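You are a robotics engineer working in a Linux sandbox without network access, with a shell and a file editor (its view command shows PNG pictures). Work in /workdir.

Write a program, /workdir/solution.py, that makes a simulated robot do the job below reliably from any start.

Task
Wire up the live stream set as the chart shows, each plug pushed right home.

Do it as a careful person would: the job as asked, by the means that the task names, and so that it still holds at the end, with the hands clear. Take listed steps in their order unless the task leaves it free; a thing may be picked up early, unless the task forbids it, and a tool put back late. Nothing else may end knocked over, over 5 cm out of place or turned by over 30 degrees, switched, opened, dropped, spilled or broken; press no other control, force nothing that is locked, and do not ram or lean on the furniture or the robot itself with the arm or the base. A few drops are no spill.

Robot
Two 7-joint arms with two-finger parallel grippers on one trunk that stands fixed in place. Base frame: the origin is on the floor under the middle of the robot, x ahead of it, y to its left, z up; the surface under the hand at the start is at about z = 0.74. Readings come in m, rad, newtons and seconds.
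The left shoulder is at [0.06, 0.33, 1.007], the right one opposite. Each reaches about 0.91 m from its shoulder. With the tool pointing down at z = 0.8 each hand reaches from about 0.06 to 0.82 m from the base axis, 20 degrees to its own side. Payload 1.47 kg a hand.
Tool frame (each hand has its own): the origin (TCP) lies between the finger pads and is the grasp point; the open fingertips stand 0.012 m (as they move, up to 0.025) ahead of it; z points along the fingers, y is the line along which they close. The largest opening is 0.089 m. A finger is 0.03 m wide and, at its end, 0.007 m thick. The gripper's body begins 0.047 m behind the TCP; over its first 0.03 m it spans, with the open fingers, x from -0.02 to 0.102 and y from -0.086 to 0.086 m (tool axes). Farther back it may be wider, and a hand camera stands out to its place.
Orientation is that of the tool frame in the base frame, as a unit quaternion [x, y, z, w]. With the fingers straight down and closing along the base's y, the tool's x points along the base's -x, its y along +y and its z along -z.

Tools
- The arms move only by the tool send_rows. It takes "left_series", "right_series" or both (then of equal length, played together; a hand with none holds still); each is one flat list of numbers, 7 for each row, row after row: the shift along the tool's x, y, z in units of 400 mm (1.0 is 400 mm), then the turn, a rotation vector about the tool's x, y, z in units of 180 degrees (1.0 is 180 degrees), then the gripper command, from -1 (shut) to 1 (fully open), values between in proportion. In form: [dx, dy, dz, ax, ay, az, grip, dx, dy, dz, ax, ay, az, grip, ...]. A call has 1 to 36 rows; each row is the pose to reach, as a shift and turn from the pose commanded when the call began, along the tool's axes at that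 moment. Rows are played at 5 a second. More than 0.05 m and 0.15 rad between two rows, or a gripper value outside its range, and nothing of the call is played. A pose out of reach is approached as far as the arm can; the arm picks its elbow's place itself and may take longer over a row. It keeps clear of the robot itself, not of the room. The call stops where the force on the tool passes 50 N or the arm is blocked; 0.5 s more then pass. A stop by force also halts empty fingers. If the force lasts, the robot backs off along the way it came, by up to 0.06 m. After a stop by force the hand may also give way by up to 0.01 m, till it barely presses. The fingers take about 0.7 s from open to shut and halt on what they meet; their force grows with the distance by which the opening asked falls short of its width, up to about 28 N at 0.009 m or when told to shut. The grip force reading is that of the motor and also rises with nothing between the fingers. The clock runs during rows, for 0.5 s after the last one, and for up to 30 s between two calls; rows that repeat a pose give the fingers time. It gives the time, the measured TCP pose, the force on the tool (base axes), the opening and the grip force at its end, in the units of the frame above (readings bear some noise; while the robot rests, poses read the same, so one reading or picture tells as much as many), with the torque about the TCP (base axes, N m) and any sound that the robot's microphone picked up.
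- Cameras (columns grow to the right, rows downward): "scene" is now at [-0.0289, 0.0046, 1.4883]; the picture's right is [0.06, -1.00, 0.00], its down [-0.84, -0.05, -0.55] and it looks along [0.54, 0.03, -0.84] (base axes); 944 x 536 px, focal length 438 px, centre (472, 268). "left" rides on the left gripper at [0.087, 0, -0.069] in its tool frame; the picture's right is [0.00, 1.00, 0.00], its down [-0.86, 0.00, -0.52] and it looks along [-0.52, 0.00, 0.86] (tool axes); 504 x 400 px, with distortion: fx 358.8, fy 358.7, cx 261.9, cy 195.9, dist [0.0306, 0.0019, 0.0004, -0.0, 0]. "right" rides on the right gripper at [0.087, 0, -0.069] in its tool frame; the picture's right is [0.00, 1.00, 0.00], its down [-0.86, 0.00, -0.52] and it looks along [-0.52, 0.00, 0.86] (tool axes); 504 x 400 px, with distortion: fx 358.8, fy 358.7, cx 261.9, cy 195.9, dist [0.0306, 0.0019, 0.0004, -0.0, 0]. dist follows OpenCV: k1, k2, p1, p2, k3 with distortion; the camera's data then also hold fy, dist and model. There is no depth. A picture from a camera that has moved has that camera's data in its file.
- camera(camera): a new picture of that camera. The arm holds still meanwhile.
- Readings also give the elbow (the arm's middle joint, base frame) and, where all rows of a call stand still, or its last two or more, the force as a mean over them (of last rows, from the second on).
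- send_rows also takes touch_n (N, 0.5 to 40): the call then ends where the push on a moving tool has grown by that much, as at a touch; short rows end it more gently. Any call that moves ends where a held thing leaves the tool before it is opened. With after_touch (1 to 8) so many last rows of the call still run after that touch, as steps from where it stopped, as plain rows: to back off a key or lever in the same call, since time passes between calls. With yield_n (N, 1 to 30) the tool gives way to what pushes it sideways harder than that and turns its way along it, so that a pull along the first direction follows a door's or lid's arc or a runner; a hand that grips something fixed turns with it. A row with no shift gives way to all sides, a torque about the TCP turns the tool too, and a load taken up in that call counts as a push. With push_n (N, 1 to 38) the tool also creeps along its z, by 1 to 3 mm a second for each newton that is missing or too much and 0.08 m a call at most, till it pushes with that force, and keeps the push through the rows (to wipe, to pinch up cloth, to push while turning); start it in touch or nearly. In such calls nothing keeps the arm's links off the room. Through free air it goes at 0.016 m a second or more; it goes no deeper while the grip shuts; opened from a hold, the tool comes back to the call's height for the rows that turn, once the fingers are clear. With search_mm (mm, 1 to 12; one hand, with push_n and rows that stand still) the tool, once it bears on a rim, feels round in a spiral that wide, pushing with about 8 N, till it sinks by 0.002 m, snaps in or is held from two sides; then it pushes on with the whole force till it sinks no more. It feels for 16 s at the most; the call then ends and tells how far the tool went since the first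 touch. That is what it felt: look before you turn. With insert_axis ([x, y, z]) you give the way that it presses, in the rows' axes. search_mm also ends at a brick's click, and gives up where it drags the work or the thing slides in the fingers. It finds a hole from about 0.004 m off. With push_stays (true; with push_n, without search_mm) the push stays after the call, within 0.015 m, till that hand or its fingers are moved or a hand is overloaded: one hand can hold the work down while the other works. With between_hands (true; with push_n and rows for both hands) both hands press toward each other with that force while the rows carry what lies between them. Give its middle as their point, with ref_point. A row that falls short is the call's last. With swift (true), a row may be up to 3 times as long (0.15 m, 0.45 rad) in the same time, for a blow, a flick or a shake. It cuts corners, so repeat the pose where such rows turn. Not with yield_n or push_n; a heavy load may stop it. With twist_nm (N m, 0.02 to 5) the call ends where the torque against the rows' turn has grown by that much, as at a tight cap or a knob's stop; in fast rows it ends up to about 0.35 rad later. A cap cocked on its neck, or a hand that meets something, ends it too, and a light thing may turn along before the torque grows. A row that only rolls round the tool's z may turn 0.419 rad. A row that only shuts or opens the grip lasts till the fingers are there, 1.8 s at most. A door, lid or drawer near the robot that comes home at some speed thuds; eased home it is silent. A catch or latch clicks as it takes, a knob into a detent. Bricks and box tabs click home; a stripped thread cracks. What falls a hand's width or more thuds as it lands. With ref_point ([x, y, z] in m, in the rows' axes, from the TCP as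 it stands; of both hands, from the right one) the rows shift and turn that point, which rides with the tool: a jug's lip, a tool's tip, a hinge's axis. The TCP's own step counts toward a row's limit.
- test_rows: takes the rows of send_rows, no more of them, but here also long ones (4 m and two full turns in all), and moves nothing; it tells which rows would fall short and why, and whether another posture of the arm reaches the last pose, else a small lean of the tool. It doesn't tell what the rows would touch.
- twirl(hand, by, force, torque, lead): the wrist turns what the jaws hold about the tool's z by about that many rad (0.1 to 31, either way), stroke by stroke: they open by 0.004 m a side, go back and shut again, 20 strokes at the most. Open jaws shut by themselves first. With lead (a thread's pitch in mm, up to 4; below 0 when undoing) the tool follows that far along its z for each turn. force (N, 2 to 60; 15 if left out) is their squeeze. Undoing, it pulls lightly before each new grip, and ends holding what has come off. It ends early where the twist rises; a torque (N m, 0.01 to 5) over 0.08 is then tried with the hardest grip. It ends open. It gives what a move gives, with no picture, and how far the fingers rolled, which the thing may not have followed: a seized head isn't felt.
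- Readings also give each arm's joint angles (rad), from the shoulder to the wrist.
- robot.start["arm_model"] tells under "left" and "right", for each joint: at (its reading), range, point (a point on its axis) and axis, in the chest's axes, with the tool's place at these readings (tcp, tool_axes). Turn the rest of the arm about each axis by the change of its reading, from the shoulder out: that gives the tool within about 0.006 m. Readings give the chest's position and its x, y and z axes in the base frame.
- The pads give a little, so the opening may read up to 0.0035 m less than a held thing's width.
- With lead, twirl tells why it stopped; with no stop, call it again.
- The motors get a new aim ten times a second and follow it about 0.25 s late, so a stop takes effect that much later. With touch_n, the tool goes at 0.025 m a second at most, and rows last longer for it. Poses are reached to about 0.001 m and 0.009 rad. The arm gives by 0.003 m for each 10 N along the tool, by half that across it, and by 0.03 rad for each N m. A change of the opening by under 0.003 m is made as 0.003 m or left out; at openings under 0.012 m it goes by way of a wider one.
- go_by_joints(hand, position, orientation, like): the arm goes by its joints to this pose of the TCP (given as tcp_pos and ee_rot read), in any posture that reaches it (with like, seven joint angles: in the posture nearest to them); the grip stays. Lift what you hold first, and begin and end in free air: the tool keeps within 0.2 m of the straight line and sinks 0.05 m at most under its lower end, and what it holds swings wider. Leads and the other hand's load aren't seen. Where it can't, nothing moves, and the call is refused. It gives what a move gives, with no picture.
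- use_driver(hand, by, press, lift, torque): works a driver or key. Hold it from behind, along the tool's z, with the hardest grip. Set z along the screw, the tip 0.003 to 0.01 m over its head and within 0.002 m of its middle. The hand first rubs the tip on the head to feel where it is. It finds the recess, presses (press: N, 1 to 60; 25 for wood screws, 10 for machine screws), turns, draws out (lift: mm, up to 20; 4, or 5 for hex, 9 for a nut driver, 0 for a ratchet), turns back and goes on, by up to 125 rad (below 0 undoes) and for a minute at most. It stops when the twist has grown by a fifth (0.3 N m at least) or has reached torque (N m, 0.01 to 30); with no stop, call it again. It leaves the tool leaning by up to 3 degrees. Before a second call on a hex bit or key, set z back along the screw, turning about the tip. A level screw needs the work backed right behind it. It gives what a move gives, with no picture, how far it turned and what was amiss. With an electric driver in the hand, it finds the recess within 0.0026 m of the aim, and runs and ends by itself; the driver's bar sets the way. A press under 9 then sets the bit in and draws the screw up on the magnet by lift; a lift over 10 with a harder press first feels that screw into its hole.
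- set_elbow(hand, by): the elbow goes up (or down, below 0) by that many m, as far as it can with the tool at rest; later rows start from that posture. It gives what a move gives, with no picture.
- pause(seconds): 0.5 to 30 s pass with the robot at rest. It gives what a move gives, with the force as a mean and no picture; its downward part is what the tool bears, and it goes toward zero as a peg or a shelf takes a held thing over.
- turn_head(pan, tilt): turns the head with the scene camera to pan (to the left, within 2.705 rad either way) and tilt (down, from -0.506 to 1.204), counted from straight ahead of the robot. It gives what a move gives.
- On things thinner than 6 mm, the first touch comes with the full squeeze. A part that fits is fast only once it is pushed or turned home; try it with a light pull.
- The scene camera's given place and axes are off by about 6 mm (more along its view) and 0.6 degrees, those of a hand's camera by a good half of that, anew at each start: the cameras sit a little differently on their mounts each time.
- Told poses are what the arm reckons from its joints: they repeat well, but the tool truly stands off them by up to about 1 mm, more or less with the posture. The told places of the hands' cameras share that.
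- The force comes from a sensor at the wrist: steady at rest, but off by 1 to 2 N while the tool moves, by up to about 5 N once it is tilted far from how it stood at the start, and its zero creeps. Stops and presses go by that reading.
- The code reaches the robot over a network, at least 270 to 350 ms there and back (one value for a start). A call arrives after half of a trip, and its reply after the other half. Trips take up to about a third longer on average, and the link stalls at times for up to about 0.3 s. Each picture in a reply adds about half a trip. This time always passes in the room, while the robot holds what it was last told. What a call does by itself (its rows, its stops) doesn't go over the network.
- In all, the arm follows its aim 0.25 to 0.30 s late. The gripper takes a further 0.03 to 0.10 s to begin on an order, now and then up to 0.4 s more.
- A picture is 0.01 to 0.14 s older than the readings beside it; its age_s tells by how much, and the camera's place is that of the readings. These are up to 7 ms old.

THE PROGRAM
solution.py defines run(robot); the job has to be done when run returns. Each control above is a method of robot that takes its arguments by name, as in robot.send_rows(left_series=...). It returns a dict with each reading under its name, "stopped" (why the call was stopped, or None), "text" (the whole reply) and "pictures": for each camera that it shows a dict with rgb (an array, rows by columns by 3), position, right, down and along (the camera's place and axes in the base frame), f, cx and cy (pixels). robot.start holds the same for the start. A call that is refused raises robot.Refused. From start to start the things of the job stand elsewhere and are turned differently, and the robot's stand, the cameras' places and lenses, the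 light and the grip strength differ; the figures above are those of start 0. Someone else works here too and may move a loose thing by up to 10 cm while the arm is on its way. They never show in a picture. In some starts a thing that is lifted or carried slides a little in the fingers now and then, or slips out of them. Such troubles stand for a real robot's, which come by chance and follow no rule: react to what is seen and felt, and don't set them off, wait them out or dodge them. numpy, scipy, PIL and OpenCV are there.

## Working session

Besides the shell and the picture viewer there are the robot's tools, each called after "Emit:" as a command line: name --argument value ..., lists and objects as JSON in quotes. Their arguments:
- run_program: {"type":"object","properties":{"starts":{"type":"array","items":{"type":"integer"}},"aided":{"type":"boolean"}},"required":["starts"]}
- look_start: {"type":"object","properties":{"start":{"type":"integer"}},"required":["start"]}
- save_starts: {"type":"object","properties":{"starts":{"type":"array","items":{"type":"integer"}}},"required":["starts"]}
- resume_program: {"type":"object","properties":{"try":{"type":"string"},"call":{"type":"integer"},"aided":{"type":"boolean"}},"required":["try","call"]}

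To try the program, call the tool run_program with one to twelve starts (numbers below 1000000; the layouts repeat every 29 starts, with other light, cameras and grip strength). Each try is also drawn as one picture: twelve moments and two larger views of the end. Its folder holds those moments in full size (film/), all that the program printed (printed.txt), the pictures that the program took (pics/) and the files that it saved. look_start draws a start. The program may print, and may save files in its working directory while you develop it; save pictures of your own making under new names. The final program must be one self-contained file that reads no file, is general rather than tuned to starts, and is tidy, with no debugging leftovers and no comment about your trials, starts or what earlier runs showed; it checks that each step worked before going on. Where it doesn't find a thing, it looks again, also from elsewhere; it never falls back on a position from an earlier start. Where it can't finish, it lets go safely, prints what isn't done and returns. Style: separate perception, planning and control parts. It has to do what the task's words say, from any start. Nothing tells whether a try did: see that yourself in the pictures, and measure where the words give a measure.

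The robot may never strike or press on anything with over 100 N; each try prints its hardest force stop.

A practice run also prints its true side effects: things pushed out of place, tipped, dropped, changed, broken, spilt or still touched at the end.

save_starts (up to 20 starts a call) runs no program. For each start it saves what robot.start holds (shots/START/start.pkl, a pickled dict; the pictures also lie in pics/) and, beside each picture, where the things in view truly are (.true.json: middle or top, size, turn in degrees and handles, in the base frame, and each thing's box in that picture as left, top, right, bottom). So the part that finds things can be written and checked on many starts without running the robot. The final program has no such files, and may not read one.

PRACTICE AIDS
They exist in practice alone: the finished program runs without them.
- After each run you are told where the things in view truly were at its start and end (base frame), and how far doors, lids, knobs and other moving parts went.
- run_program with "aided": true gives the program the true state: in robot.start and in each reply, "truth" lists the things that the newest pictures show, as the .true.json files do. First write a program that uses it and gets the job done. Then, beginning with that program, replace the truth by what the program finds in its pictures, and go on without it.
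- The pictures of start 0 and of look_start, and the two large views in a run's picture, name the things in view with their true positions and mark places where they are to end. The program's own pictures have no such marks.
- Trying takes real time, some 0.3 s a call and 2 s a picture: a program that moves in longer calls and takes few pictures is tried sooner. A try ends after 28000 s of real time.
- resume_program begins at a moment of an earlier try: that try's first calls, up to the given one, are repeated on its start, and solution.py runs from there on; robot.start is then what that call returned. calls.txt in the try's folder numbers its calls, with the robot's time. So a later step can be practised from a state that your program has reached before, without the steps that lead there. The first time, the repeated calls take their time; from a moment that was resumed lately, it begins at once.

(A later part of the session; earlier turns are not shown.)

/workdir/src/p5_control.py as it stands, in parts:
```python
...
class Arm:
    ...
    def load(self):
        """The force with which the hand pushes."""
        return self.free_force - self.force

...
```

```bash
cd /workdir; cat dev/ins.py | head -50; python3 dev/ins.py 021 2>&1 | cut -c1-220; for s in 30 33 34 37 10 13 16 18; do echo == $s; grep SETBACK runs/021_start$s/log.txt | cut -c1-200; done
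```

```text
import sys,glob,re
# one line per insertion: gaps seen and creep
for d in sorted(glob.glob(f'/workdir/runs/{int(sys.argv[1]):03d}_*')):
    L=open(d+'/log.txt').read().splitlines(); print(d.split('_')[-1]); link=None; cur=None; F=None
    for l in L:
        m=re.match(r'      \. .* F \[(\S+), (\S+), (\S+)\]',l)
        if m: F=m[1]
        if l.startswith('NEXT'): link=l[5:].replace('lead to ','')
        if l.startswith('inspect'): link=None
        m=re.match(r'  touch (\[.*?\]) depth (\S+)',l)
        if m and link: print('\n  ',link.ljust(24),'' if m[1]=='[0.0, 0.0]' else m[1],'d',m[2],end=' | ')
        m=re.match(r'  watch creep (False|\[(\S+), (\S+)\]) .*felt (\S+) seen (\S+) snap (\w+)',l)
        if m and link: print(f"{m[5]}({m[2]},{F}){'*' if m[6]=='True' else ''}",end=' ')
    print()
start10

   purple mixer MIC          d 14.6 | 10.1(0.7,-8.7) 5.3(0.5,-10.0) 1.6(0.9,-8.8) -1.1(1.3,-9.1)* 
   purple microphone OUT     d 13.5 | 11.6(None,-6.6) 8.4(None,-12.1) 5.4(None,-10.4) 3.4(None,-14.5) 0.1(None,-11.7)* 
   yellow charger LAMP       d 4.4 | -0.9(-0.0,-8.1)* 
   yellow ring light POWER   d 4.6 | 0.2(0.3,-5.6)* 
   red mixer POWER           d 3.3 | 3.2(-0.0,-9.8) 2.5(0.8,-10.9) 1.2(1.1,-6.9) -0.6(2.8,-9.0) -3.0(3.9,-14.3)* 
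   red mixer POWER           d 1.7 | 2.1(-0.1,-11.0) 1.4(0.1,-12.3) 0.8(-0.1,-8.8) -0.3(0.9,-9.9)* 
   blue charger PHONE        d 5.0 | -0.6(0.3,-6.3)* 
   green mixer LIVE          d 6.6 | 3.6(0.4,-13.6) 2.6(1.4,-9.4) 2.4(None,-14.6) -0.6(None,-12.4)* 
   blue phone dock POWER     d 0.3 | 3.1(1.0,-6.3) 1.5(2.6,-5.8) -0.9(2.8,-13.3)* 
   green phone dock AUDIO    d 2.9 | 4.3(0.4,-4.8) 3.4(4.6,-4.9) 2.0(None,-9.1) 0.2(None,-15.5)* 
start13

   purple mixer MIC          d 14.3 | 10.7(0.7,-9.5) 7.3(1.1,-13.1) 4.9(2.0,-8.7) 2.0(1.4,-14.6) -1.6(1.6,-12.8)* 
   purple microphone OUT     d 15.2 | 11.0(None,-7.5) 6.5(None,-11.0) 2.6(None,-10.9) 0.4(None,-10.6)* 
   blue charger PHONE        d 4.5 | 0.4(0.3,-7.4) -1.6(0.1,-7.2)* 
   red mixer POWER           d 1.0 | 3.6(1.1,-9.5) 3.0(2.8,-6.9) 3.8(5.4,-9.7) -0.5(None,-11.0) None(None,-6.2) 
   red charger SOUND         d 4.1 | 0.1(0.6,-6.4) -1.9(0.9,-7.1)* 
   yellow ring light POWER   d 4.6 | 0.4(0.6,-5.9)* 
   blue phone dock POWER     d -0.9 | 3.4(0.2,-6.0) -0.4(0.8,-7.1)* 
   green phone dock AUDIO    d 10.3 | None(0.8,-9.3)* 
   yellow charger LAMP       d 4.2 | 2.5(2.4,-7.9) 1.0(2.1,-13.9) -0.7(2.4,-12.4)* 
   green mixer LIVE          d 7.2 | 2.2(1.5,-6.9) -0.2(3.4,-5.9) -1.4(None,-12.7)* 
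start16

   purple microphone OUT     d 19.0 | 5.3(None,-7.0) 0.0(None,-8.9)* 
   purple mixer MIC          d 19.6 | 4.6(0.6,-6.1) -0.9(1.1,-9.0)* 
   red mixer POWER           d 1.2 | 3.3(-0.0,-11.0) 2.5(0.3,-11.0) 1.7(0.5,-8.3) 1.1(1.3,-9.9) -0.1(2.2,-8.0)* 
   yellow ring light POWER   d 4.5 | 0.4(0.5,-10.7)* 
   blue phone dock POWER     d -0.1 | 4.2(0.2,-9.0) 3.0(1.3,-8.2) 2.3(2.8,-7.1) -2.1(3.0,-13.0)* 
   green phone dock AUDIO    d 2.7 | None(-0.9,-5.3) None(1.1,-4.4) None(4.9,-4.4) None(None,-2.7) None(None,-2.5) 
   yellow charger LAMP       d 5.9 | -1.4(1.2,-5.9)* 
   blue charger PHONE        d 0.8 | 
   blue charger PHONE       [0.0, 1.5] d -0.1 | 
   blue charger PHONE       [0.0, -1.5] d 1.6 | 3.4(0.1,-6.5) 1.9(2.6,-7.7) -1.3(2.7,-12.3)* 
   red charger SOUND         d 5.1 | -1.4(-0.0,-6.5)* 
   green mixer LIVE          d 7.0 | 1.4(0.1,-10.1) -0.1(0.6,-8.5)* 
start18

   blue charger PHONE        d 0.3 | 
   blue charger PHONE       [0.0, 1.5] d 3.8 | 3.1(0.6,-7.5) 1.8(0.6,-10.3) 0.1(1.0,-9.5) -1.4(1.2,-8.1)* 
   green mixer LIVE          d 6.9 | 3.8(0.3,-12.2) 1.9(1.6,-8.2) 0.2(2.2,-11.1)* 
   yellow charger LAMP       d 4.3 | 2.2(1.3,-10.0) -1.3(1.8,-7.3)* 
   blue phone dock POWER     d 1.6 | 3.7(-0.3,-10.8) 2.5(0.2,-9.5) 1.6(0.6,-8.6) 0.9(1.6,-7.2) -0.8(3.0,-7.7) -1.6(2.8,-13.1)* 
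   yellow ring light POWER   d 5.6 | -1.1(0.2,-8.0)* 
   green phone dock AUDIO    d 9.1 | 0.1(0.5,-7.1) -0.2(1.0,-6.0)* 
   purple mixer MIC          d 20.0 | 4.4(0.7,-5.1) -0.2(1.7,-6.1)* 
   red charger SOUND         d 2.7 | 2.8(-0.0,-5.3) 0.5(1.2,-6.7) -2.4(2.1,-5.5)* 
   red mixer POWER           d 2.2 | 2.2(0.2,-7.4) -0.3(0.5,-9.9)* 
   purple microphone OUT     d 20.1 | 4.3(None,-6.3) -0.3(None,-9.1)* 
start30

   blue charger PHONE        d 4.0 | -0.2(-0.5,-6.8) -2.5(0.0,-6.0)* 
   blue phone dock POWER     d 0.8 | 4.4(-0.0,-8.3) 3.4(0.2,-10.2) 2.9(0.9,-8.8) 2.6(1.6,-6.8) 2.3(1.9,-10.8) 1.2(2.5,-8.0) 0.7(5.8,-5.5) 0.2(None,-5.0) -0.9(None,-5.8) 
   yellow charger LAMP       d 3.5 | 2.3(2.4,-5.7) -1.6(1.5,-8.3)* 
   yellow ring light POWER   d 4.9 | -0.5(0.4,-5.9)* 
   purple mixer MIC          d 14.4 | 10.1(0.4,-10.8) 6.4(1.5,-12.2) 2.8(1.3,-7.4) -1.1(1.1,-10.7)* 
   purple microphone OUT     d 13.8 | 10.5(None,-8.4) 5.9(1.5,-12.5) 1.2(1.9,-10.7) -0.7(1.7,-6.1)* 
   green phone dock AUDIO    d 11.2 | -1.5(0.6,-9.2)* 
   red charger SOUND         d 4.5 | 2.2(2.4,-6.8) -1.5(2.2,-13.5)* 
   green mixer LIVE          d 8.3 | 2.5(1.9,-7.6) 1.4(4.7,-6.1) 0.5(7.7,-7.4) -0.4(9.2,-5.7) -1.8(11.0,-6.5)* 
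   red mixer POWER           d 3.2 | -0.6(0.3,-8.0)* 
start33

   purple mixer MIC          d 19.8 | 4.0(0.4,-5.6) -1.9(0.4,-8.4)* 
   purple microphone OUT     d 11.4 | 11.3(None,-6.0) 6.9(None,-13.5) 2.7(None,-10.2) -0.0(None,-9.1)* 
   yellow ring light POWER   d 3.5 | 2.5(1.0,-10.6) -0.6(0.4,-9.8)* 
   yellow charger LAMP       d 4.7 | -0.6(0.1,-9.2)* 
   green phone dock AUDIO    d 6.2 | 3.5(-0.1,-8.5) -1.4(0.6,-6.0)* 
   green mixer LIVE          d 7.7 | 3.7(0.3,-10.6) 1.4(1.9,-7.0) 0.1(1.4,-11.4) -1.5(1.6,-12.9)* 
   red charger SOUND         d 0.5 | 
   red charger SOUND        [0.0, 1.5] d 1.5 | 4.1(0.4,-6.7) 2.5(0.7,-11.8) 1.7(1.1,-9.7) 0.1(1.9,-7.1) -1.4(2.0,-7.6)* 
   red mixer POWER           d 2.2 | 2.7(0.0,-8.4) 1.7(1.1,-6.9) 1.5(None,-7.9) -1.3(2.1,-15.0)* 
   blue phone dock POWER     d 1.6 | 3.1(0.0,-9.1) 2.1(0.7,-9.0) 1.3(1.8,-9.4) -0.0(2.7,-8.4) -0.7(3.1,-10.8)* 
start34

   purple mixer MIC          d 12.5 | 11.1(-0.1,-5.5) 7.2(2.4,-8.9) 3.2(2.3,-10.8) -0.4(1.8,-11.6)* 
   purple microphone OUT     d 14.3 | 11.0(None,-8.4) 6.2(None,-10.0) 0.1(None,-6.5)* 
   green mixer LIVE          d 6.4 | 3.6(2.4,-7.3) 2.6(5.1,-4.8) 2.5(9.2,-4.7) 2.5(13.5,-3.3) 2.9(None,-3.5) 
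   red charger SOUND         d 5.2 | -1.0(0.6,-4.9)* 
   red mixer POWER           d 0.5 | 1.1(0.1,-4.0) -0.6(1.1,-7.1)* 
   green phone dock AUDIO    d 6.3 | 1.9(0.4,-10.9) -0.2(1.2,-7.6)* 
   blue phone dock POWER     d -1.2 | 3.3(0.2,-7.2) 2.8(1.3,-12.0) 1.4(2.6,-6.3) -0.5(2.6,-9.3)* 
   yellow charger LAMP       d 2.1 | 2.3(0.4,-6.4) -1.8(1.4,-6.7)* 
   blue charger PHONE        d 0.8 | 
   blue charger PHONE       [0.0, 1.5] d 2.9 | 3.2(0.8,-5.1) 1.7(0.8,-8.6) 0.4(0.8,-9.4) -1.4(0.9,-8.4)* 
   yellow ring light POWER   d 4.7 | -0.0(-0.0,-9.7)* 
start37

   purple mixer MIC          d 15.3 | 9.7(0.7,-8.6) 5.2(1.2,-8.0) -0.7(1.2,-9.0)* 
   purple microphone OUT     d 10.7 | 15.2(None,-7.5) 10.2(None,-9.9) 5.2(None,-8.0) 0.2(None,-13.6) 1.8(None,-9.5) None(None,-9.8) None(None,-9.8) None(None,-3.4) None(None,-5.6) 
   blue charger PHONE        d 0.4 | 
   blue charger PHONE       [0.0, 1.5] d 2.0 | 2.2(-0.1,-5.4) -1.7(0.2,-8.4)* 
   red charger SOUND         d 2.8 | 1.9(0.3,-4.7) -1.5(0.4,-7.6)* 
   yellow ring light POWER   d 7.0 | -1.2(0.4,-8.1)* 
   yellow charger LAMP       d 3.5 | 1.3(0.0,-11.6) -1.5(0.2,-6.4)* 
   blue phone dock POWER     d -1.1 | 2.9(-0.4,-5.4) 0.1(-0.2,-8.7) -1.7(0.2,-7.9)* 
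   green mixer LIVE          d 10.4 | -1.2(0.4,-7.0)* 
   red mixer POWER           d 0.4 | 4.0(0.3,-5.6) 2.4(0.5,-9.8) 1.7(1.1,-11.5) 0.8(1.5,-7.6) -0.8(2.9,-9.5)* 
   green phone dock AUDIO    d 9.8 | -0.5(0.4,-6.7)* 
== 30
SETBACK ['green lead to mixer LIVE'] the plug had to be laid out first
== 33
SETBACK ['blue lead to charger PHONE'] the plug had to be laid out first
SETBACK ['blue lead to charger PHONE'] the plug had to be laid out first
SETBACK ['blue lead to charger PHONE'] the plug had to be laid out first
SETBACK ['blue lead to charger PHONE'] the plug had to be laid out first
SETBACK ['blue lead to charger PHONE'] the plug had to be laid out first
SETBACK ['blue lead to charger PHONE'] the plug had to be laid out first
SETBACK ['blue lead to charger PHONE'] the plug had to be laid out first
SETBACK ['blue lead to charger PHONE'] the plug had to be laid out first
SETBACK ['blue lead to charger PHONE'] the plug had to be laid out first
SETBACK ['blue lead to charger PHONE'] the plug had to be laid out first
== 34
SETBACK ['yellow lead to charger LAMP'] the fingers shut on nothing
SETBACK ['yellow lead to charger LAMP'] the fingers shut on nothing
SETBACK ['blue lead to charger PHONE'] the plug had to be laid out first
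SETBACK ['yellow lead to ring light POWER'] the plug had to be laid out first
SETBACK ['yellow lead to ring light POWER'] the plug had to be laid out first
SETBACK ['blue lead to charger PHONE'] the plug had to be laid out first
SETBACK ['blue lead to charger PHONE'] the plug had to be laid out first
== 37
SETBACK ['red lead to mixer POWER'] the plug had to be laid out first
== 10
SETBACK ['yellow lead to charger LAMP'] the plug has slid in the fingers
SETBACK ['blue lead to phone dock POWER'] the plug had to be laid out first
SETBACK ['blue lead to phone dock POWER'] the plug had to be laid out first
SETBACK ['green lead to mixer LIVE'] the plug had to be laid out first
SETBACK ['green lead to phone dock AUDIO'] the plug had to be laid out first
SETBACK ['green lead to phone dock AUDIO'] the plug has slid in the fingers
SETBACK ['blue lead to phone dock POWER'] the plug has slid in the fingers
== 13
SETBACK ['yellow lead to charger LAMP'] the plug had to be laid out first
SETBACK ['green lead to mixer LIVE'] the plug had to be laid out first
== 16
SETBACK ['yellow lead to ring light POWER'] the plug had to be laid out first
SETBACK ['yellow lead to charger LAMP'] the plug had to be laid out first
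SETBACK [] the push was stopped
SETBACK ['blue lead to charger PHONE'] the plug had to be laid out first
== 18
```

```bash
cd /workdir; cat > dev/seg.sh <<'EOF'
#!/bin/bash
# seg.sh RUN START 'from-regex' [nth] [lines]
f=/workdir/runs/$(printf %03d $1)_start$2/log.txt
awk -v pat="$3" -v n=${4:-1} '$0 ~ pat {c++} c>=n' $f | grep -v 'rank\|  loose\|  creep\|changed\|  measure' | sed 's/^      //' | cut -c1-${W:-230} | head -${5:-80}
EOF
chmod +x dev/seg.sh; dev/seg.sh 21 30 'NEXT blue lead to phone dock' 1 110
```

```text
NEXT blue lead to phone dock POWER
. r 114.9 [533.6, -100.1, 860.6] [-0.1, 0.0, 0.1] err [1.6, -0.1, -0.4] 0.2 F [0.0, -0.1, 0.2] w 88.8 J [-0.1, 0.4, 0.6, 2.0, -0.2, 0.9, -2.5] 
view 17 right
. r 117.5 [601.4, -55.9, 851.0] [-0.1, 0.0, 0.1] err [0.4, -0.9, 0.0] 0.2 F [0.2, 0.1, 0.2] w 88.8 J [0.1, 0.6, 0.5, 1.6, -0.4, 1.0, -2.5] 
view 18 right
. r 120.0 [601.3, -144.8, 851.9] [0.0, -0.1, -0.3] err [0.3, 0.2, 0.9] 0.4 F [0.3, 0.1, 0.3] w 88.8 J [-0.1, 0.5, 0.5, 1.8, -0.3, 0.9, -2.6] 
view 19 right
  examined USB-C [569.6, -100.3, 744.8] -18.9 rough off [0.4, 0.3, -0.0]
test right [665.0, -202.4, 794.3] [-0.4, -3.4, 0.0] every row is in reach
  grasp blue lead to phone dock POWER right firm cost 1.0 open 24.0 angles [-18.9, 0.0, 0.0] hold [20.0, 0.0, -21.7] place None
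. r 123.8 [563.0, -98.4, 791.7] [-18.9, 0.0, 0.2] err [-0.5, -0.3, 0.2] 0.2 F [0.2, 0.3, 0.2] w 24.4 J [0.0, 0.6, 0.5, 1.9, -0.3, 0.8, -2.2] 
. r 126.1 [563.7, -98.1, 765.9] [-18.9, -0.1, -0.3] err [0.0, 0.2, -0.6] 0.3 F [0.4, 0.3, 0.2] w 24.4 J [0.0, 0.6, 0.4, 1.9, -0.4, 0.7, -2.1] 
. r 127.7 [563.7, -98.2, 765.9] [-18.9, -0.1, -0.3] err [0.1, 0.1, -0.6] 0.3 F [0.5, 0.2, 0.5] w 14.0 J [0.0, 0.6, 0.4, 1.9, -0.4, 0.7, -2.1] 
  width 14.0 z -0.6
view 20 right
  held 0.53 [1.0, -0.2, -0.0] [0.0, -0.1, -0.1]
. r 132.1 [630.9, -251.9, 847.6] [-0.3, 0.2, -0.5] err [0.0, 0.0, 0.6] 0.5 F [0.3, 0.2, 0.1] w 14.0 J [-0.3, 0.5, 0.5, 1.7, -0.3, 1.0, -2.8] 
view 21 right
  sight (678.4, -178.5, -0.4) (678.5, -178.7, -0.5)
  held 0.59 [-0.7, 0.1, -0.0] [0.0, 0.5, -0.1]
. r 135.3 [645.4, -202.1, 794.5] [-0.2, -0.2, 0.6] err [0.1, 0.1, -0.6] 0.7 F [0.3, 0.0, -0.0] w 14.0 J [-0.2, 0.7, 0.5, 1.7, -0.4, 0.9, -2.7] 
view 22 right
  held 0.53 [-0.7, 0.0, -0.0] [0.0, 0.9, -0.4]
  touch [0.0, 0.0] depth 0.8 at [-5.2, 1.1, 0.1]
. r 143.1 [653.8, -201.7, 795.5] [-0.2, 0.5, -0.5] err [-4.2, -0.0, 0.2] 0.3 F [-8.3, -1.4, 3.8] w 14.0 J [-0.2, 0.7, 0.5, 1.6, -0.4, 0.9, -2.7] 
view 23 right
  gap fit 0.39 [-4.4, 0.5, -0.0] [0.5, 1.4, -0.4]
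  watch creep [-0.0, 0.1] (678.4, -178.5, -0.5) felt 3.6 seen 4.4 snap False
. r 149.3 [654.9, -202.0, 795.8] [-0.2, 0.8, -0.2] err [-5.1, 0.8, -0.6] 0.6 F [-10.2, -0.5, 3.1] w 14.0 J [-0.2, 0.7, 0.5, 1.6, -0.4, 0.9, -2.7] 
view 24 right
  gap fit 0.45 [-3.4, -0.1, -0.1] [0.3, 1.3, -1.0]
  watch creep [0.2, -0.1] (678.7, -178.8, -0.5) felt 2.8 seen 3.4 snap False
. r 155.4 [656.0, -202.2, 795.7] [-0.2, 0.8, -0.3] err [-5.1, 0.9, -1.7] 0.6 F [-8.8, -0.0, 1.3] w 14.0 J [-0.2, 0.7, 0.5, 1.6, -0.4, 0.9, -2.7] 
view 25 right
  gap fit 0.46 [-2.9, -0.1, -0.0] [0.4, 1.0, -0.7]
  watch creep [0.9, -0.4] (679.4, -179.1, -0.5) felt 2.4 seen 2.9 snap False
. r 161.6 [657.9, -203.5, 795.5] [-0.1, 0.9, -0.1] err [-4.5, -0.3, -2.3] 0.7 F [-6.8, 0.3, -0.8] w 14.0 J [-0.2, 0.7, 0.5, 1.6, -0.4, 0.9, -2.7] 
view 26 right
  gap fit 0.44 [-2.6, -0.3, -0.1] [0.5, 2.2, -1.0]
  watch creep [1.6, -1.4] (680.1, -180.1, -0.5) felt 1.3 seen 2.6 snap False
. r 163.4 [657.9, -203.6, 795.5] [0.0, 0.9, 0.0] err [0.0, -0.1, -0.0] 0.2 F [0.5, 2.2, -0.5] w 14.0 J [-0.2, 0.7, 0.5, 1.6, -0.4, 0.9, -2.7] 
test right [666.3, -203.8, 794.4] [-0.3, -1.7, -0.0] every row is in reach
test left [688.5, -122.8, 814.0] [0.0, 0.0, -40.0] every row is in reach
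  hold blue lead to phone dock POWER left roll 0.0 spot [24.0, 47.1] z [0.   0.64 0.77] cam [-1.  0.  0.] room 16.9
. r 166.3 [657.8, -203.6, 795.5] [0.0, 0.9, 0.0] err [-0.1, -0.1, -0.0] 0.2 F [0.3, 2.7, -0.3] w 14.0 J [-0.2, 0.7, 0.5, 1.6, -0.4, 0.9, -2.7] 
. l 170.8 [588.6, -53.4, 888.7] [0.3, -0.0, -40.0] err [0.1, -0.3, -0.6] 0.3 F [-0.1, 0.2, 0.3] w 0.0 J [2.7, -1.1, -1.9, 1.7, -0.6, 0.6, -2.4] 
. l 176.5 [683.2, -118.4, 851.6] [-0.3, 0.1, -40.1] err [-5.3, 1.7, 4.9] 0.4 F [-0.3, 0.1, 0.5] w 0.0 J [3.1, -1.6, -1.6, 1.0, -1.0, 1.0, -2.4] [('left hand out of reach, approached as far as the arm can', 'row 7 (row 7: joint 1 a
. l 177.9 [683.0, -118.6, 871.4] [-0.4, 0.1, -40.0] err [-0.2, -0.0, -0.3] 0.2 F [-0.4, 0.1, 0.3] w 0.0 J [3.1, -1.5, -1.6, 1.0, -1.0, 1.1, -2.4] 
. l 182.6 [297.4, 498.4, 979.5] [65.4, -0.0, -0.2] err [-2.5, 1.7, -0.5] 0.4 F [-0.2, 0.1, 0.6] w 0.0 J [0.8, -1.4, -0.9, 2.5, -0.9, 1.8, -1.7] 
. l 184.7 [297.6, 498.6, 979.5] [65.4, -0.1, -0.1] err [0.3, -0.1, -0.0] 0.1 F [0.3, 0.1, 0.6] w 88.8 J [0.8, -1.3, -0.9, 2.5, -0.9, 1.8, -1.7] 
. r 186.7 [657.6, -203.7, 795.5] [0.0, 0.9, 0.0] err [-0.3, -0.2, -0.0] 0.2 F [0.3, 3.0, 0.1] w 14.0 J [-0.2, 0.7, 0.5, 1.6, -0.4, 0.9, -2.7] 
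. r 192.4 [658.9, -203.2, 795.8] [-0.2, 1.4, -0.3] err [-4.5, -1.4, 0.2] 0.5 F [-10.8, -0.2, 5.1] w 14.0 J [-0.2, 0.8, 0.5, 1.5, -0.4, 1.0, -2.7] 
view 27 right
  gap fit 0.47 [-2.3, -0.2, -0.1] [0.5, 3.1, -1.1]
  watch creep [1.9, -1.6] (680.3, -180.3, -0.5) felt 0.7 seen 2.3 snap False
. r 198.5 [660.0, -203.2, 795.9] [-0.4, 1.3, -0.6] err [-4.5, -1.2, -1.3] 0.6 F [-8.0, -0.5, 1.5] w 14.0 J [-0.2, 0.8, 0.5, 1.5, -0.4, 1.0, -2.7] 
view 28 right
  gap fit 0.42 [-1.2, 0.1, -0.0] [0.7, 1.7, -0.6]
  watch creep [2.5, -1.5] (680.9, -180.2, -0.5) felt 0.2 seen 1.2 snap False
. r 204.8 [663.7, -204.5, 795.7] [-0.3, 1.3, -0.5] err [-3.9, -1.8, -2.0] 0.5 F [-5.5, 0.9, -0.3] w 14.0 J [-0.2, 0.8, 0.5, 1.5, -0.4, 1.0, -2.7] 
view 29 right
  gap fit 0.42 [-0.7, -0.3, -0.1] [0.6, 3.0, -1.5]
  watch creep [5.8, -2.9] (684.3, -181.6, -0.5) felt -0.2 seen 0.7 snap False
. r 211.0 [668.0, -204.8, 795.8] [-0.3, 1.1, -0.6] err [-3.1, -2.4, -1.8] 0.6 F [-5.0, -1.0, 0.8] w 14.0 J [-0.2, 0.8, 0.5, 1.5, -0.4, 1.0, -2.7] 
view 30 right
  gap fit 0.38 [-0.2, -0.6, -0.1] [0.6, 1.7, -1.5]
  watch creep False (688.2, -181.5, -0.3) felt -0.5 seen 0.2 snap False
. r 217.2 [672.9, -206.1, 795.9] [-0.4, 1.3, -0.6] err [-2.6, -2.1, -1.9] 0.6 F [-5.8, -0.9, -0.1] w 14.0 J [-0.1, 0.8, 0.4, 1.5, -0.4, 1.0, -2.7] 
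view 31 right
  gap fit 0.47 [0.9, -0.4, -0.1] [0.5, 0.8, -1.7]
  watch creep False (692.1, -183.0, 0.1) felt -1.3 seen -0.9 snap False
. r 219.0 [672.9, -206.2, 796.0] [-0.2, 1.3, -0.5] err [-0.0, -0.1, 0.1] 0.2 F [0.8, 1.7, -1.9] w 14.0 J [-0.1, 0.8, 0.4, 1.5, -0.4, 1.0, -2.7] 
. r 220.7 [672.5, -206.7, 796.7] [-0.2, 1.3, -0.5] err [-0.4, -0.6, 0.8] 0.2 F [0.4, 0.3, 0.1] w 26.0 J [-0.1, 0.8, 0.4, 1.5, -0.4, 1.0, -2.7] 
. r 222.1 [672.2, -206.5, 847.6] [-0.2, 1.3, -0.5] err [-0.7, -0.4, 0.6] 0.2 F [0.3, -0.1, 0.1] w 26.0 J [-0.1, 0.7, 0.5, 1.4, -0.3, 1.1, -2.7] 
. r 224.2 [662.0, -206.9, 846.8] [-0.3, -0.1, -0.1] err [-0.1, 0.1, -0.2] 0.4 F [0.6, 0.1, 0.2] w 88.8 J [-0.2, 0.7, 0.5, 1.5, -0.3, 1.0, -2.7] 
view 32 right
inspect blue lead to phone dock POWER (692.1, -183.0, 0.1) (694.0, -182.7, 5.2)
  gap fit 0.68 [-3.6, 0.5, -0.0] [0.1, 1.7, -5.7]
test right [683.1, -207.8, 792.6] [5.2, -3.4, 0.0] every row is in reach
. r 227.3 [672.8, -208.5, 818.5] [5.4, 0.1, -0.1] err [0.1, 0.2, -0.5] 0.2 F [0.5, 0.1, 0.1] w 25.6 J [-0.2, 0.7, 0.5, 1.5, -0.4, 1.0, -2.8] 
. r 229.6 [673.3, -208.8, 794.6] [5.4, 0.2, -0.1] err [0.6, -0.1, 0.6] 0.3 F [0.4, 0.1, 0.3] w 25.6 J [-0.2, 0.8, 0.5, 1.5, -0.4, 1.0, -2.8] 
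. r 231.2 [673.1, -208.9, 794.5] [5.4, 0.1, -0.1] err [0.4, -0.2, 0.5] 0.2 F [0.3, -0.3, 0.5] w 14.0 J [-0.2, 0.8, 0.5, 1.5, -0.4, 1.0, -2.8] 
  width 14.0 z 0.5
view 33 right
. r 237.3 [676.2, -208.7, 794.6] [5.4, 0.3, 0.1] err [-2.1, 0.5, 0.5] 0.4 F [-7.1, -0.4, 2.6] w 14.0 J [-0.2, 0.8, 0.5, 1.5, -0.4, 1.0, -2.8] 
view 34 right
  gap fit 0.48 [-3.1, -0.6, -0.0] [0.1, 0.8, -1.2]
  watch creep [3.2, -0.2] (697.2, -183.0, 5.2) felt 3.4 seen 3.1 snap False
. r 239.7 [676.1, -208.7, 794.6] [5.4, 0.3, 0.1] err [-0.1, 0.0, -0.0] 0.0 F [0.8, 0.1, 0.0] w 14.0 J [-0.2, 0.8, 0.5, 1.5, -0.4, 1.0, -2.8] 
test right [686.8, -208.0, 793.3] [5.2, -1.7, 0.0] every row is in reach
test left [700.9, -125.1, 814.0] [0.0, 0.0, -40.0] every row is in reach
  hold blue lead to phone dock POWER left roll 0.0 spot [23.9, 45.5] z [0.   0.64 0.77] cam [-1.  0.  0.] room 16.2
. r 242.6 [676.1, -208.7, 794.6] [5.4, 0.3, 0.1] err [-0.1, 0.0, -0.0] 0.0 F [0.6, 0.2, -0.1] w 14.0 J [-0.2, 0.8, 0.5, 1.5, -0.4, 1.0, -2.8] 
. l 247.1 [598.9, -56.4, 888.3] [-0.2, -0.1, -39.8] err [-2.0, -0.6, -1.4] 0.3 F [-0.3, 0.2, 0.1] w 0.0 J [2.6, -1.4, -1.6, 1.6, -1.1, 0.9, -2.2] 
. l 252.5 [687.2, -115.4, 853.9] [-0.3, 0.0, -40.1] err [-13.7, 4.3, 10.0] 0.3 F [-0.4, 0.2, 0.3] w 0.0 J [3.1, -1.5, -1.6, 1.0, -1.0, 1.0, -2.4] [('left hand out of reach, approached as far as the arm can', 'row 7 (row 7: joint 1
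. l 254.0 [686.2, -115.9, 874.2] [-0.1, -0.0, -40.1] err [-1.0, -0.6, -0.1] 0.2 F [-0.3, 0.2, 0.1] w 0.0 J [3.1, -1.5, -1.6, 1.0, -1.0, 1.0, -2.4] 
. l 258.8 [299.4, 499.6, 979.7] [65.0, 0.3, 0.0] err [-0.6, 0.4, -0.3] 0.3 F [0.1, 0.2, 0.5] w 0.0 J [0.8, -1.3, -0.9, 2.5, -0.9, 1.8, -1.7] 
. l 261.2 [299.7, 499.6, 979.8] [65.3, 0.4, 0.1] err [0.1, -0.3, 0.1] 0.4 F [0.1, 0.3, 0.4] w 88.8 J [0.8, -1.3, -0.9, 2.5, -0.9, 1.8, -1.7] 
. r 263.3 [675.9, -208.7, 794.7] [5.4, 0.5, 0.1] err [-0.3, 0.0, 0.1] 0.1 F [-0.4, 0.3, -0.0] w 14.0 J [-0.2, 0.8, 0.5, 1.5, -0.4, 1.0, -2.8] 
. r 268.9 [679.7, -209.1, 794.7] [5.3, 0.9, 0.2] err [-1.8, -0.6, 0.1] 0.6 F [-5.8, -2.1, 0.2] w 14.0 J [-0.2, 0.8, 0.5, 1.4, -0.4, 1.0, -2.8] 
view 35 right
  gap fit 0.4 [-2.9, -0.4, -0.0] [0.6, 0.6, -1.2]
  watch creep [6.2, -0.8] (700.2, -183.5, 5.2) felt 3.0 seen 2.9 snap False
. r 275.1 [683.4, -210.6, 794.8] [5.7, 0.6, 0.3] err [-1.3, -0.4, 0.2] 0.4 F [-2.7, 0.3, -0.2] w 14.0 J [-0.2, 0.8, 0.5, 1.4, -0.4, 1.0, -2.8] 
view 36 right
  gap fit 0.44 [-1.5, -0.7, -0.0] [0.1, 1.1, -0.9]
  watch creep False (702.3, -184.7, 5.3) felt 1.4 seen 1.5 snap False
. r 281.3 [689.1, -210.7, 794.5] [5.4, 0.6, 0.3] err [-1.1, -0.9, -0.0] 0.3 F [-5.2, -1.3, 0.1] w 14.0 J [-0.2, 0.8, 0.5, 1.4, -0.4, 1.0, -2.8] 
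view 37 right
  gap fit 0.52 [-0.4, -0.3, -0.0] [0.2, 1.3, -1.1]
```

```bash
cd /workdir; grep -H -A4 '  hold ' runs/021_*/log.txt | grep 'hold \|steady touch\|out of reach' | sed 's/runs.021_//; s/.log.txt//' | cut -c1-330; python3 - <<'EOF'
import pickle,glob,pprint
f=glob.glob('/workdir/shots/*/start.pkl')[0]
s=pickle.load(open(f,'rb')); pprint.pprint(s['arm_model'],width=200,compact=True)
EOF
```

```text
start10:  hold purple lead to microphone OUT right roll -0.45 spot [4.5, -38.5] z [-0.6  -0.72  0.34] cam [0.08 0.37 0.93] room 16.0
start10:  hold red lead to charger SOUND right roll -0.0 spot [8.0, -64.5] z [-0.41 -0.49  0.77] cam [-0.9   0.12 -0.41] room 38.3
start10:  hold green lead to mixer LIVE right roll -0.45 spot [54.0, -84.5] z [-0.32 -0.88  0.34] cam [-0.21  0.42  0.88] room 33.1
start10:  hold blue lead to phone dock POWER left roll 0.0 spot [31.0, 47.0] z [-0.32  0.88  0.34] cam [-0.21 -0.42  0.88] room 28.2
start10:  hold green lead to phone dock AUDIO left roll 0.45 spot [31.0, 47.0] z [0.   0.94 0.34] cam [-0.   -0.34  0.94] room 26.6
start13:  hold purple lead to mixer MIC right roll -0.45 spot [8.0, 0.0] z [-0.41 -0.49  0.77] cam [-0.9   0.12 -0.41] room 32.8
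start13:  hold red lead to mixer POWER right roll -0.0 spot [50.1, -81.4] z [-0.6  -0.72  0.34] cam [0.08 0.37 0.93] room 18.4
start13:  hold red lead to mixer POWER right roll -0.0 spot [31.0, -84.5] z [-0.28 -0.77  0.57] cam [0.75 0.19 0.63] room 17.7
start13:  hold yellow lead to charger LAMP left roll 0.45 spot [69.9, -19.4] z [0.   0.64 0.77] cam [-1.  0.  0.] room 28.9
start13:  hold green lead to mixer LIVE right roll -0.45 spot [31.0, -84.5] z [-0.28 -0.77  0.57] cam [0.75 0.19 0.63] room 12.4
start16:  hold blue lead to phone dock POWER left roll 0.0 spot [23.9, 45.3] z [0.   0.64 0.77] cam [-1.  0.  0.] room 17.8
start16:  hold green lead to phone dock AUDIO left roll 0.45 spot [31.0, 47.0] z [0.   0.82 0.57] cam [-0.   -0.57  0.82] room 20.2
start16:  hold green lead to phone dock AUDIO left roll 0.45 spot [35.7, 48.5] z [-0.32  0.88  0.34] cam [ 0.28 -0.26  0.93] room 26.9
start16:  hold green lead to phone dock AUDIO left roll 0.45 spot [35.6, 48.8] z [-0.32  0.88  0.34] cam [ 0.28 -0.26  0.93] room 25.4
start16:  hold blue lead to charger PHONE right roll -0.0 spot [3.7, -61.5] z [-0.53 -0.63  0.57] cam [-0.82  0.56 -0.14] room 15.8
start18:  hold green lead to mixer LIVE right roll -0.45 spot [58.6, -86.3] z [-0.32 -0.88  0.34] cam [0.28 0.26 0.93] room 25.2
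start18:  hold blue lead to phone dock POWER left roll 0.0 spot [46.9, 45.3] z [0.   0.64 0.77] cam [-1.  0.  0.] room 21.6
start30:  hold blue lead to phone dock POWER left roll 0.0 spot [24.0, 47.1] z [0.   0.64 0.77] cam [-1.  0.  0.] room 16.9
start30-      . l 176.5 [683.2, -118.4, 851.6] [-0.3, 0.1, -40.1] err [-5.3, 1.7, 4.9] 0.4 F [-0.3, 0.1, 0.5] w 0.0 J [3.1, -1.6, -1.6, 1.0, -1.0, 1.0, -2.4] [('left hand out of reach, approached as far as the arm can', 'row 7 (row 7: joint 1 at its end (1 is at the shoulder); short by 0.007 m and 0.0 rad)')]
start30:  hold blue lead to phone dock POWER left roll 0.0 spot [23.9, 45.5] z [0.   0.64 0.77] cam [-1.  0.  0.] room 16.2
start30-      . l 252.5 [687.2, -115.4, 853.9] [-0.3, 0.0, -40.1] err [-13.7, 4.3, 10.0] 0.3 F [-0.4, 0.2, 0.3] w 0.0 J [3.1, -1.5, -1.6, 1.0, -1.0, 1.0, -2.4] [('left hand out of reach, approached as far as the arm can', 'row 7 (row 7: joint 1 at its end (1 is at the shoulder); short by 0.018 m and 0.0 rad)')]
start30:  hold blue lead to phone dock POWER left roll 0.0 spot [35.8, 48.0] z [-0.32  0.88  0.34] cam [ 0.28 -0.26  0.93] room 20.3
start30:  hold blue lead to phone dock POWER left roll 0.0 spot [35.9, 47.5] z [-0.32  0.88  0.34] cam [ 0.28 -0.26  0.93] room 19.4
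start30:  hold blue lead to phone dock POWER left roll 0.0 spot [31.0, 47.0] z [-0.28  0.77  0.57] cam [ 0.75 -0.19  0.63] room 21.0
start30-      . l 489.4 [755.5, -117.6, 835.3] [165.8, 38.9, 42.5] err [-7.0, 2.7, 7.2] 0.3 F [1.0, 0.1, 0.5] w 0.0 J [3.1, -1.7, -1.6, 0.9, -1.1, 0.6, 0.1] [('left hand out of reach, approached as far as the arm can', 'row 6 (row 6: joint 1 at its end (1 is at the shoulder); short by 0.004 m and 0.0 rad)')]
start30:  hold yellow lead to charger LAMP left roll 0.45 spot [69.9, -19.8] z [0.   0.64 0.77] cam [-1.  0.  0.] room 29.4
start30:  hold purple lead to mixer MIC right roll -0.45 spot [8.0, -0.0] z [-0.41 -0.49  0.77] cam [-0.9   0.12 -0.41] room 28.6
start30:  hold red lead to charger SOUND right roll -0.0 spot [54.0, -0.0] z [-0.28 -0.77  0.57] cam [-0.95  0.14 -0.28] room 32.2
start33:  hold green lead to mixer LIVE left roll 0.45 spot [8.0, 0.0] z [-0.41  0.49  0.77] cam [-0.9  -0.12 -0.41] room 29.0
start33:  hold red lead to mixer POWER right roll -0.0 spot [94.7, -85.0] z [-0.14 -0.4   0.91] cam [-0.99  0.03 -0.14] room 29.8
start33:  hold blue lead to phone dock POWER left roll 0.0 spot [26.9, 43.7] z [-0.53  0.63  0.57] cam [-0.82 -0.56 -0.14] room 22.5
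start34:  hold purple lead to mixer MIC right roll -0.45 spot [8.0, -0.0] z [-0.53 -0.63  0.57] cam [-0.82  0.21 -0.53] room 39.7
start34:  hold blue lead to phone dock POWER left roll 0.0 spot [3.7, 44.0] z [-0.53  0.63  0.57] cam [-0.82 -0.56 -0.14] room 20.5
start37:  hold purple lead to microphone OUT right roll -0.45 spot [8.0, -42.0] z [-0.53 -0.63  0.57] cam [-0.82  0.21 -0.53] room 21.8
start37-      . r 209.3 [643.4, 226.4, 866.3] [-14.4, -31.7, 47.6] err [-16.5, -3.6, 43.2] 0.1 F [1.7, -0.2, 0.3] w 0.0 J [-2.3, -1.3, 2.2, 0.6, -1.6, -0.6, 0.1] [('right hand out of reach, approached as far as the arm can', 'row 5 (row 5: the arm is stretched; short by 0.01 m and 0.0 rad)')]
start37-      . r 210.6 [641.5, 226.9, 874.4] [-14.4, -31.8, 47.5] err [-7.9, -6.7, -6.1] 0.1 F [2.0, -0.1, 0.3] w 0.0 J [-2.3, -1.4, 2.2, 0.5, -1.6, -0.7, 0.2] [('right hand out of reach, approached as far as the arm can', 'row 2 (row 2: the arm is stretched; short by 0.005 m and 0.0 rad)')]
{'left': {'at': [0.86865, -0.17942, -0.3639, 2.0101, -0.06493, 1.29975, -2.6145],
          'axis': [[0.0, 0.0, -1.0], [0.7635, 0.6458, 0.0], [0.1153, -0.1363, -0.9839], [0.4873, 0.8709, -0.0635], [-0.8325, 0.4853, 0.2675], [0.5034, 0.8641, -0.001], [0.0002, 0.001, 1.0]],
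          'point': [[0.06, 0.33, 0.0], [0.06, 0.33, 0.0], [0.0262, 0.3699, 0.2883], [0.0717, 0.3451, 0.2971], [0.3772, 0.1729, 0.28], [0.3772, 0.1729, 0.28], [0.4429, 0.1346, 0.183]],
          'range': [[-3.05433, 3.05433], [-2.02458, 2.05949], [-3.05433, 3.05433], [-0.05236, 3.15905], [-3.05433, 3.05433], [-1.65806, 3.10669], [-3.05433, 3.05433]],
          'slides': [False, False, False, False, False, False, False],
          'tcp': [0.4429, 0.1344, 0.0332],
          'tool_axes': [[-1.0, 0.0005, 0.0002], [0.0005, 1.0, -0.001], [-0.0002, -0.001, -1.0]]},
 'right': {'at': [1.41825, -0.4941, -0.84439, 2.11883, -0.37018, 1.37811, -2.43194],
           'axis': [[0.0, 0.0, 1.0], [-0.9884, 0.1519, 0.0], [-0.0721, -0.4688, 0.8804], [-0.5565, 0.7514, 0.3546], [0.744, 0.6406, -0.1899], [-0.6526, 0.7577, -0.0008], [0.0018, 0.0005, -1.0]],
           'point': [[0.06, -0.33, 0.0], [0.06, -0.33, 0.0], [0.0389, -0.4674, 0.2579], [0.0823, -0.443, 0.2745], [0.3658, -0.2358, 0.2804], [0.3658, -0.2358, 0.2804], [0.4236, -0.1862, 0.1835]],
           'range': [[-3.05433, 3.05433], [-2.02458, 2.05949], [-3.05433, 3.05433], [-0.05236, 3.15905], [-3.05433, 3.05433], [-1.65806, 3.10669], [-3.05433, 3.05433]],
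           'slides': [False, False, False, False, False, False, False],
           'tcp': [0.4239, -0.1861, 0.0337],
           'tool_axes': [[-1.0, -0.0014, -0.0018], [-0.0014, 1.0, 0.0005], [0.0018, 0.0005, -1.0]]}}
```

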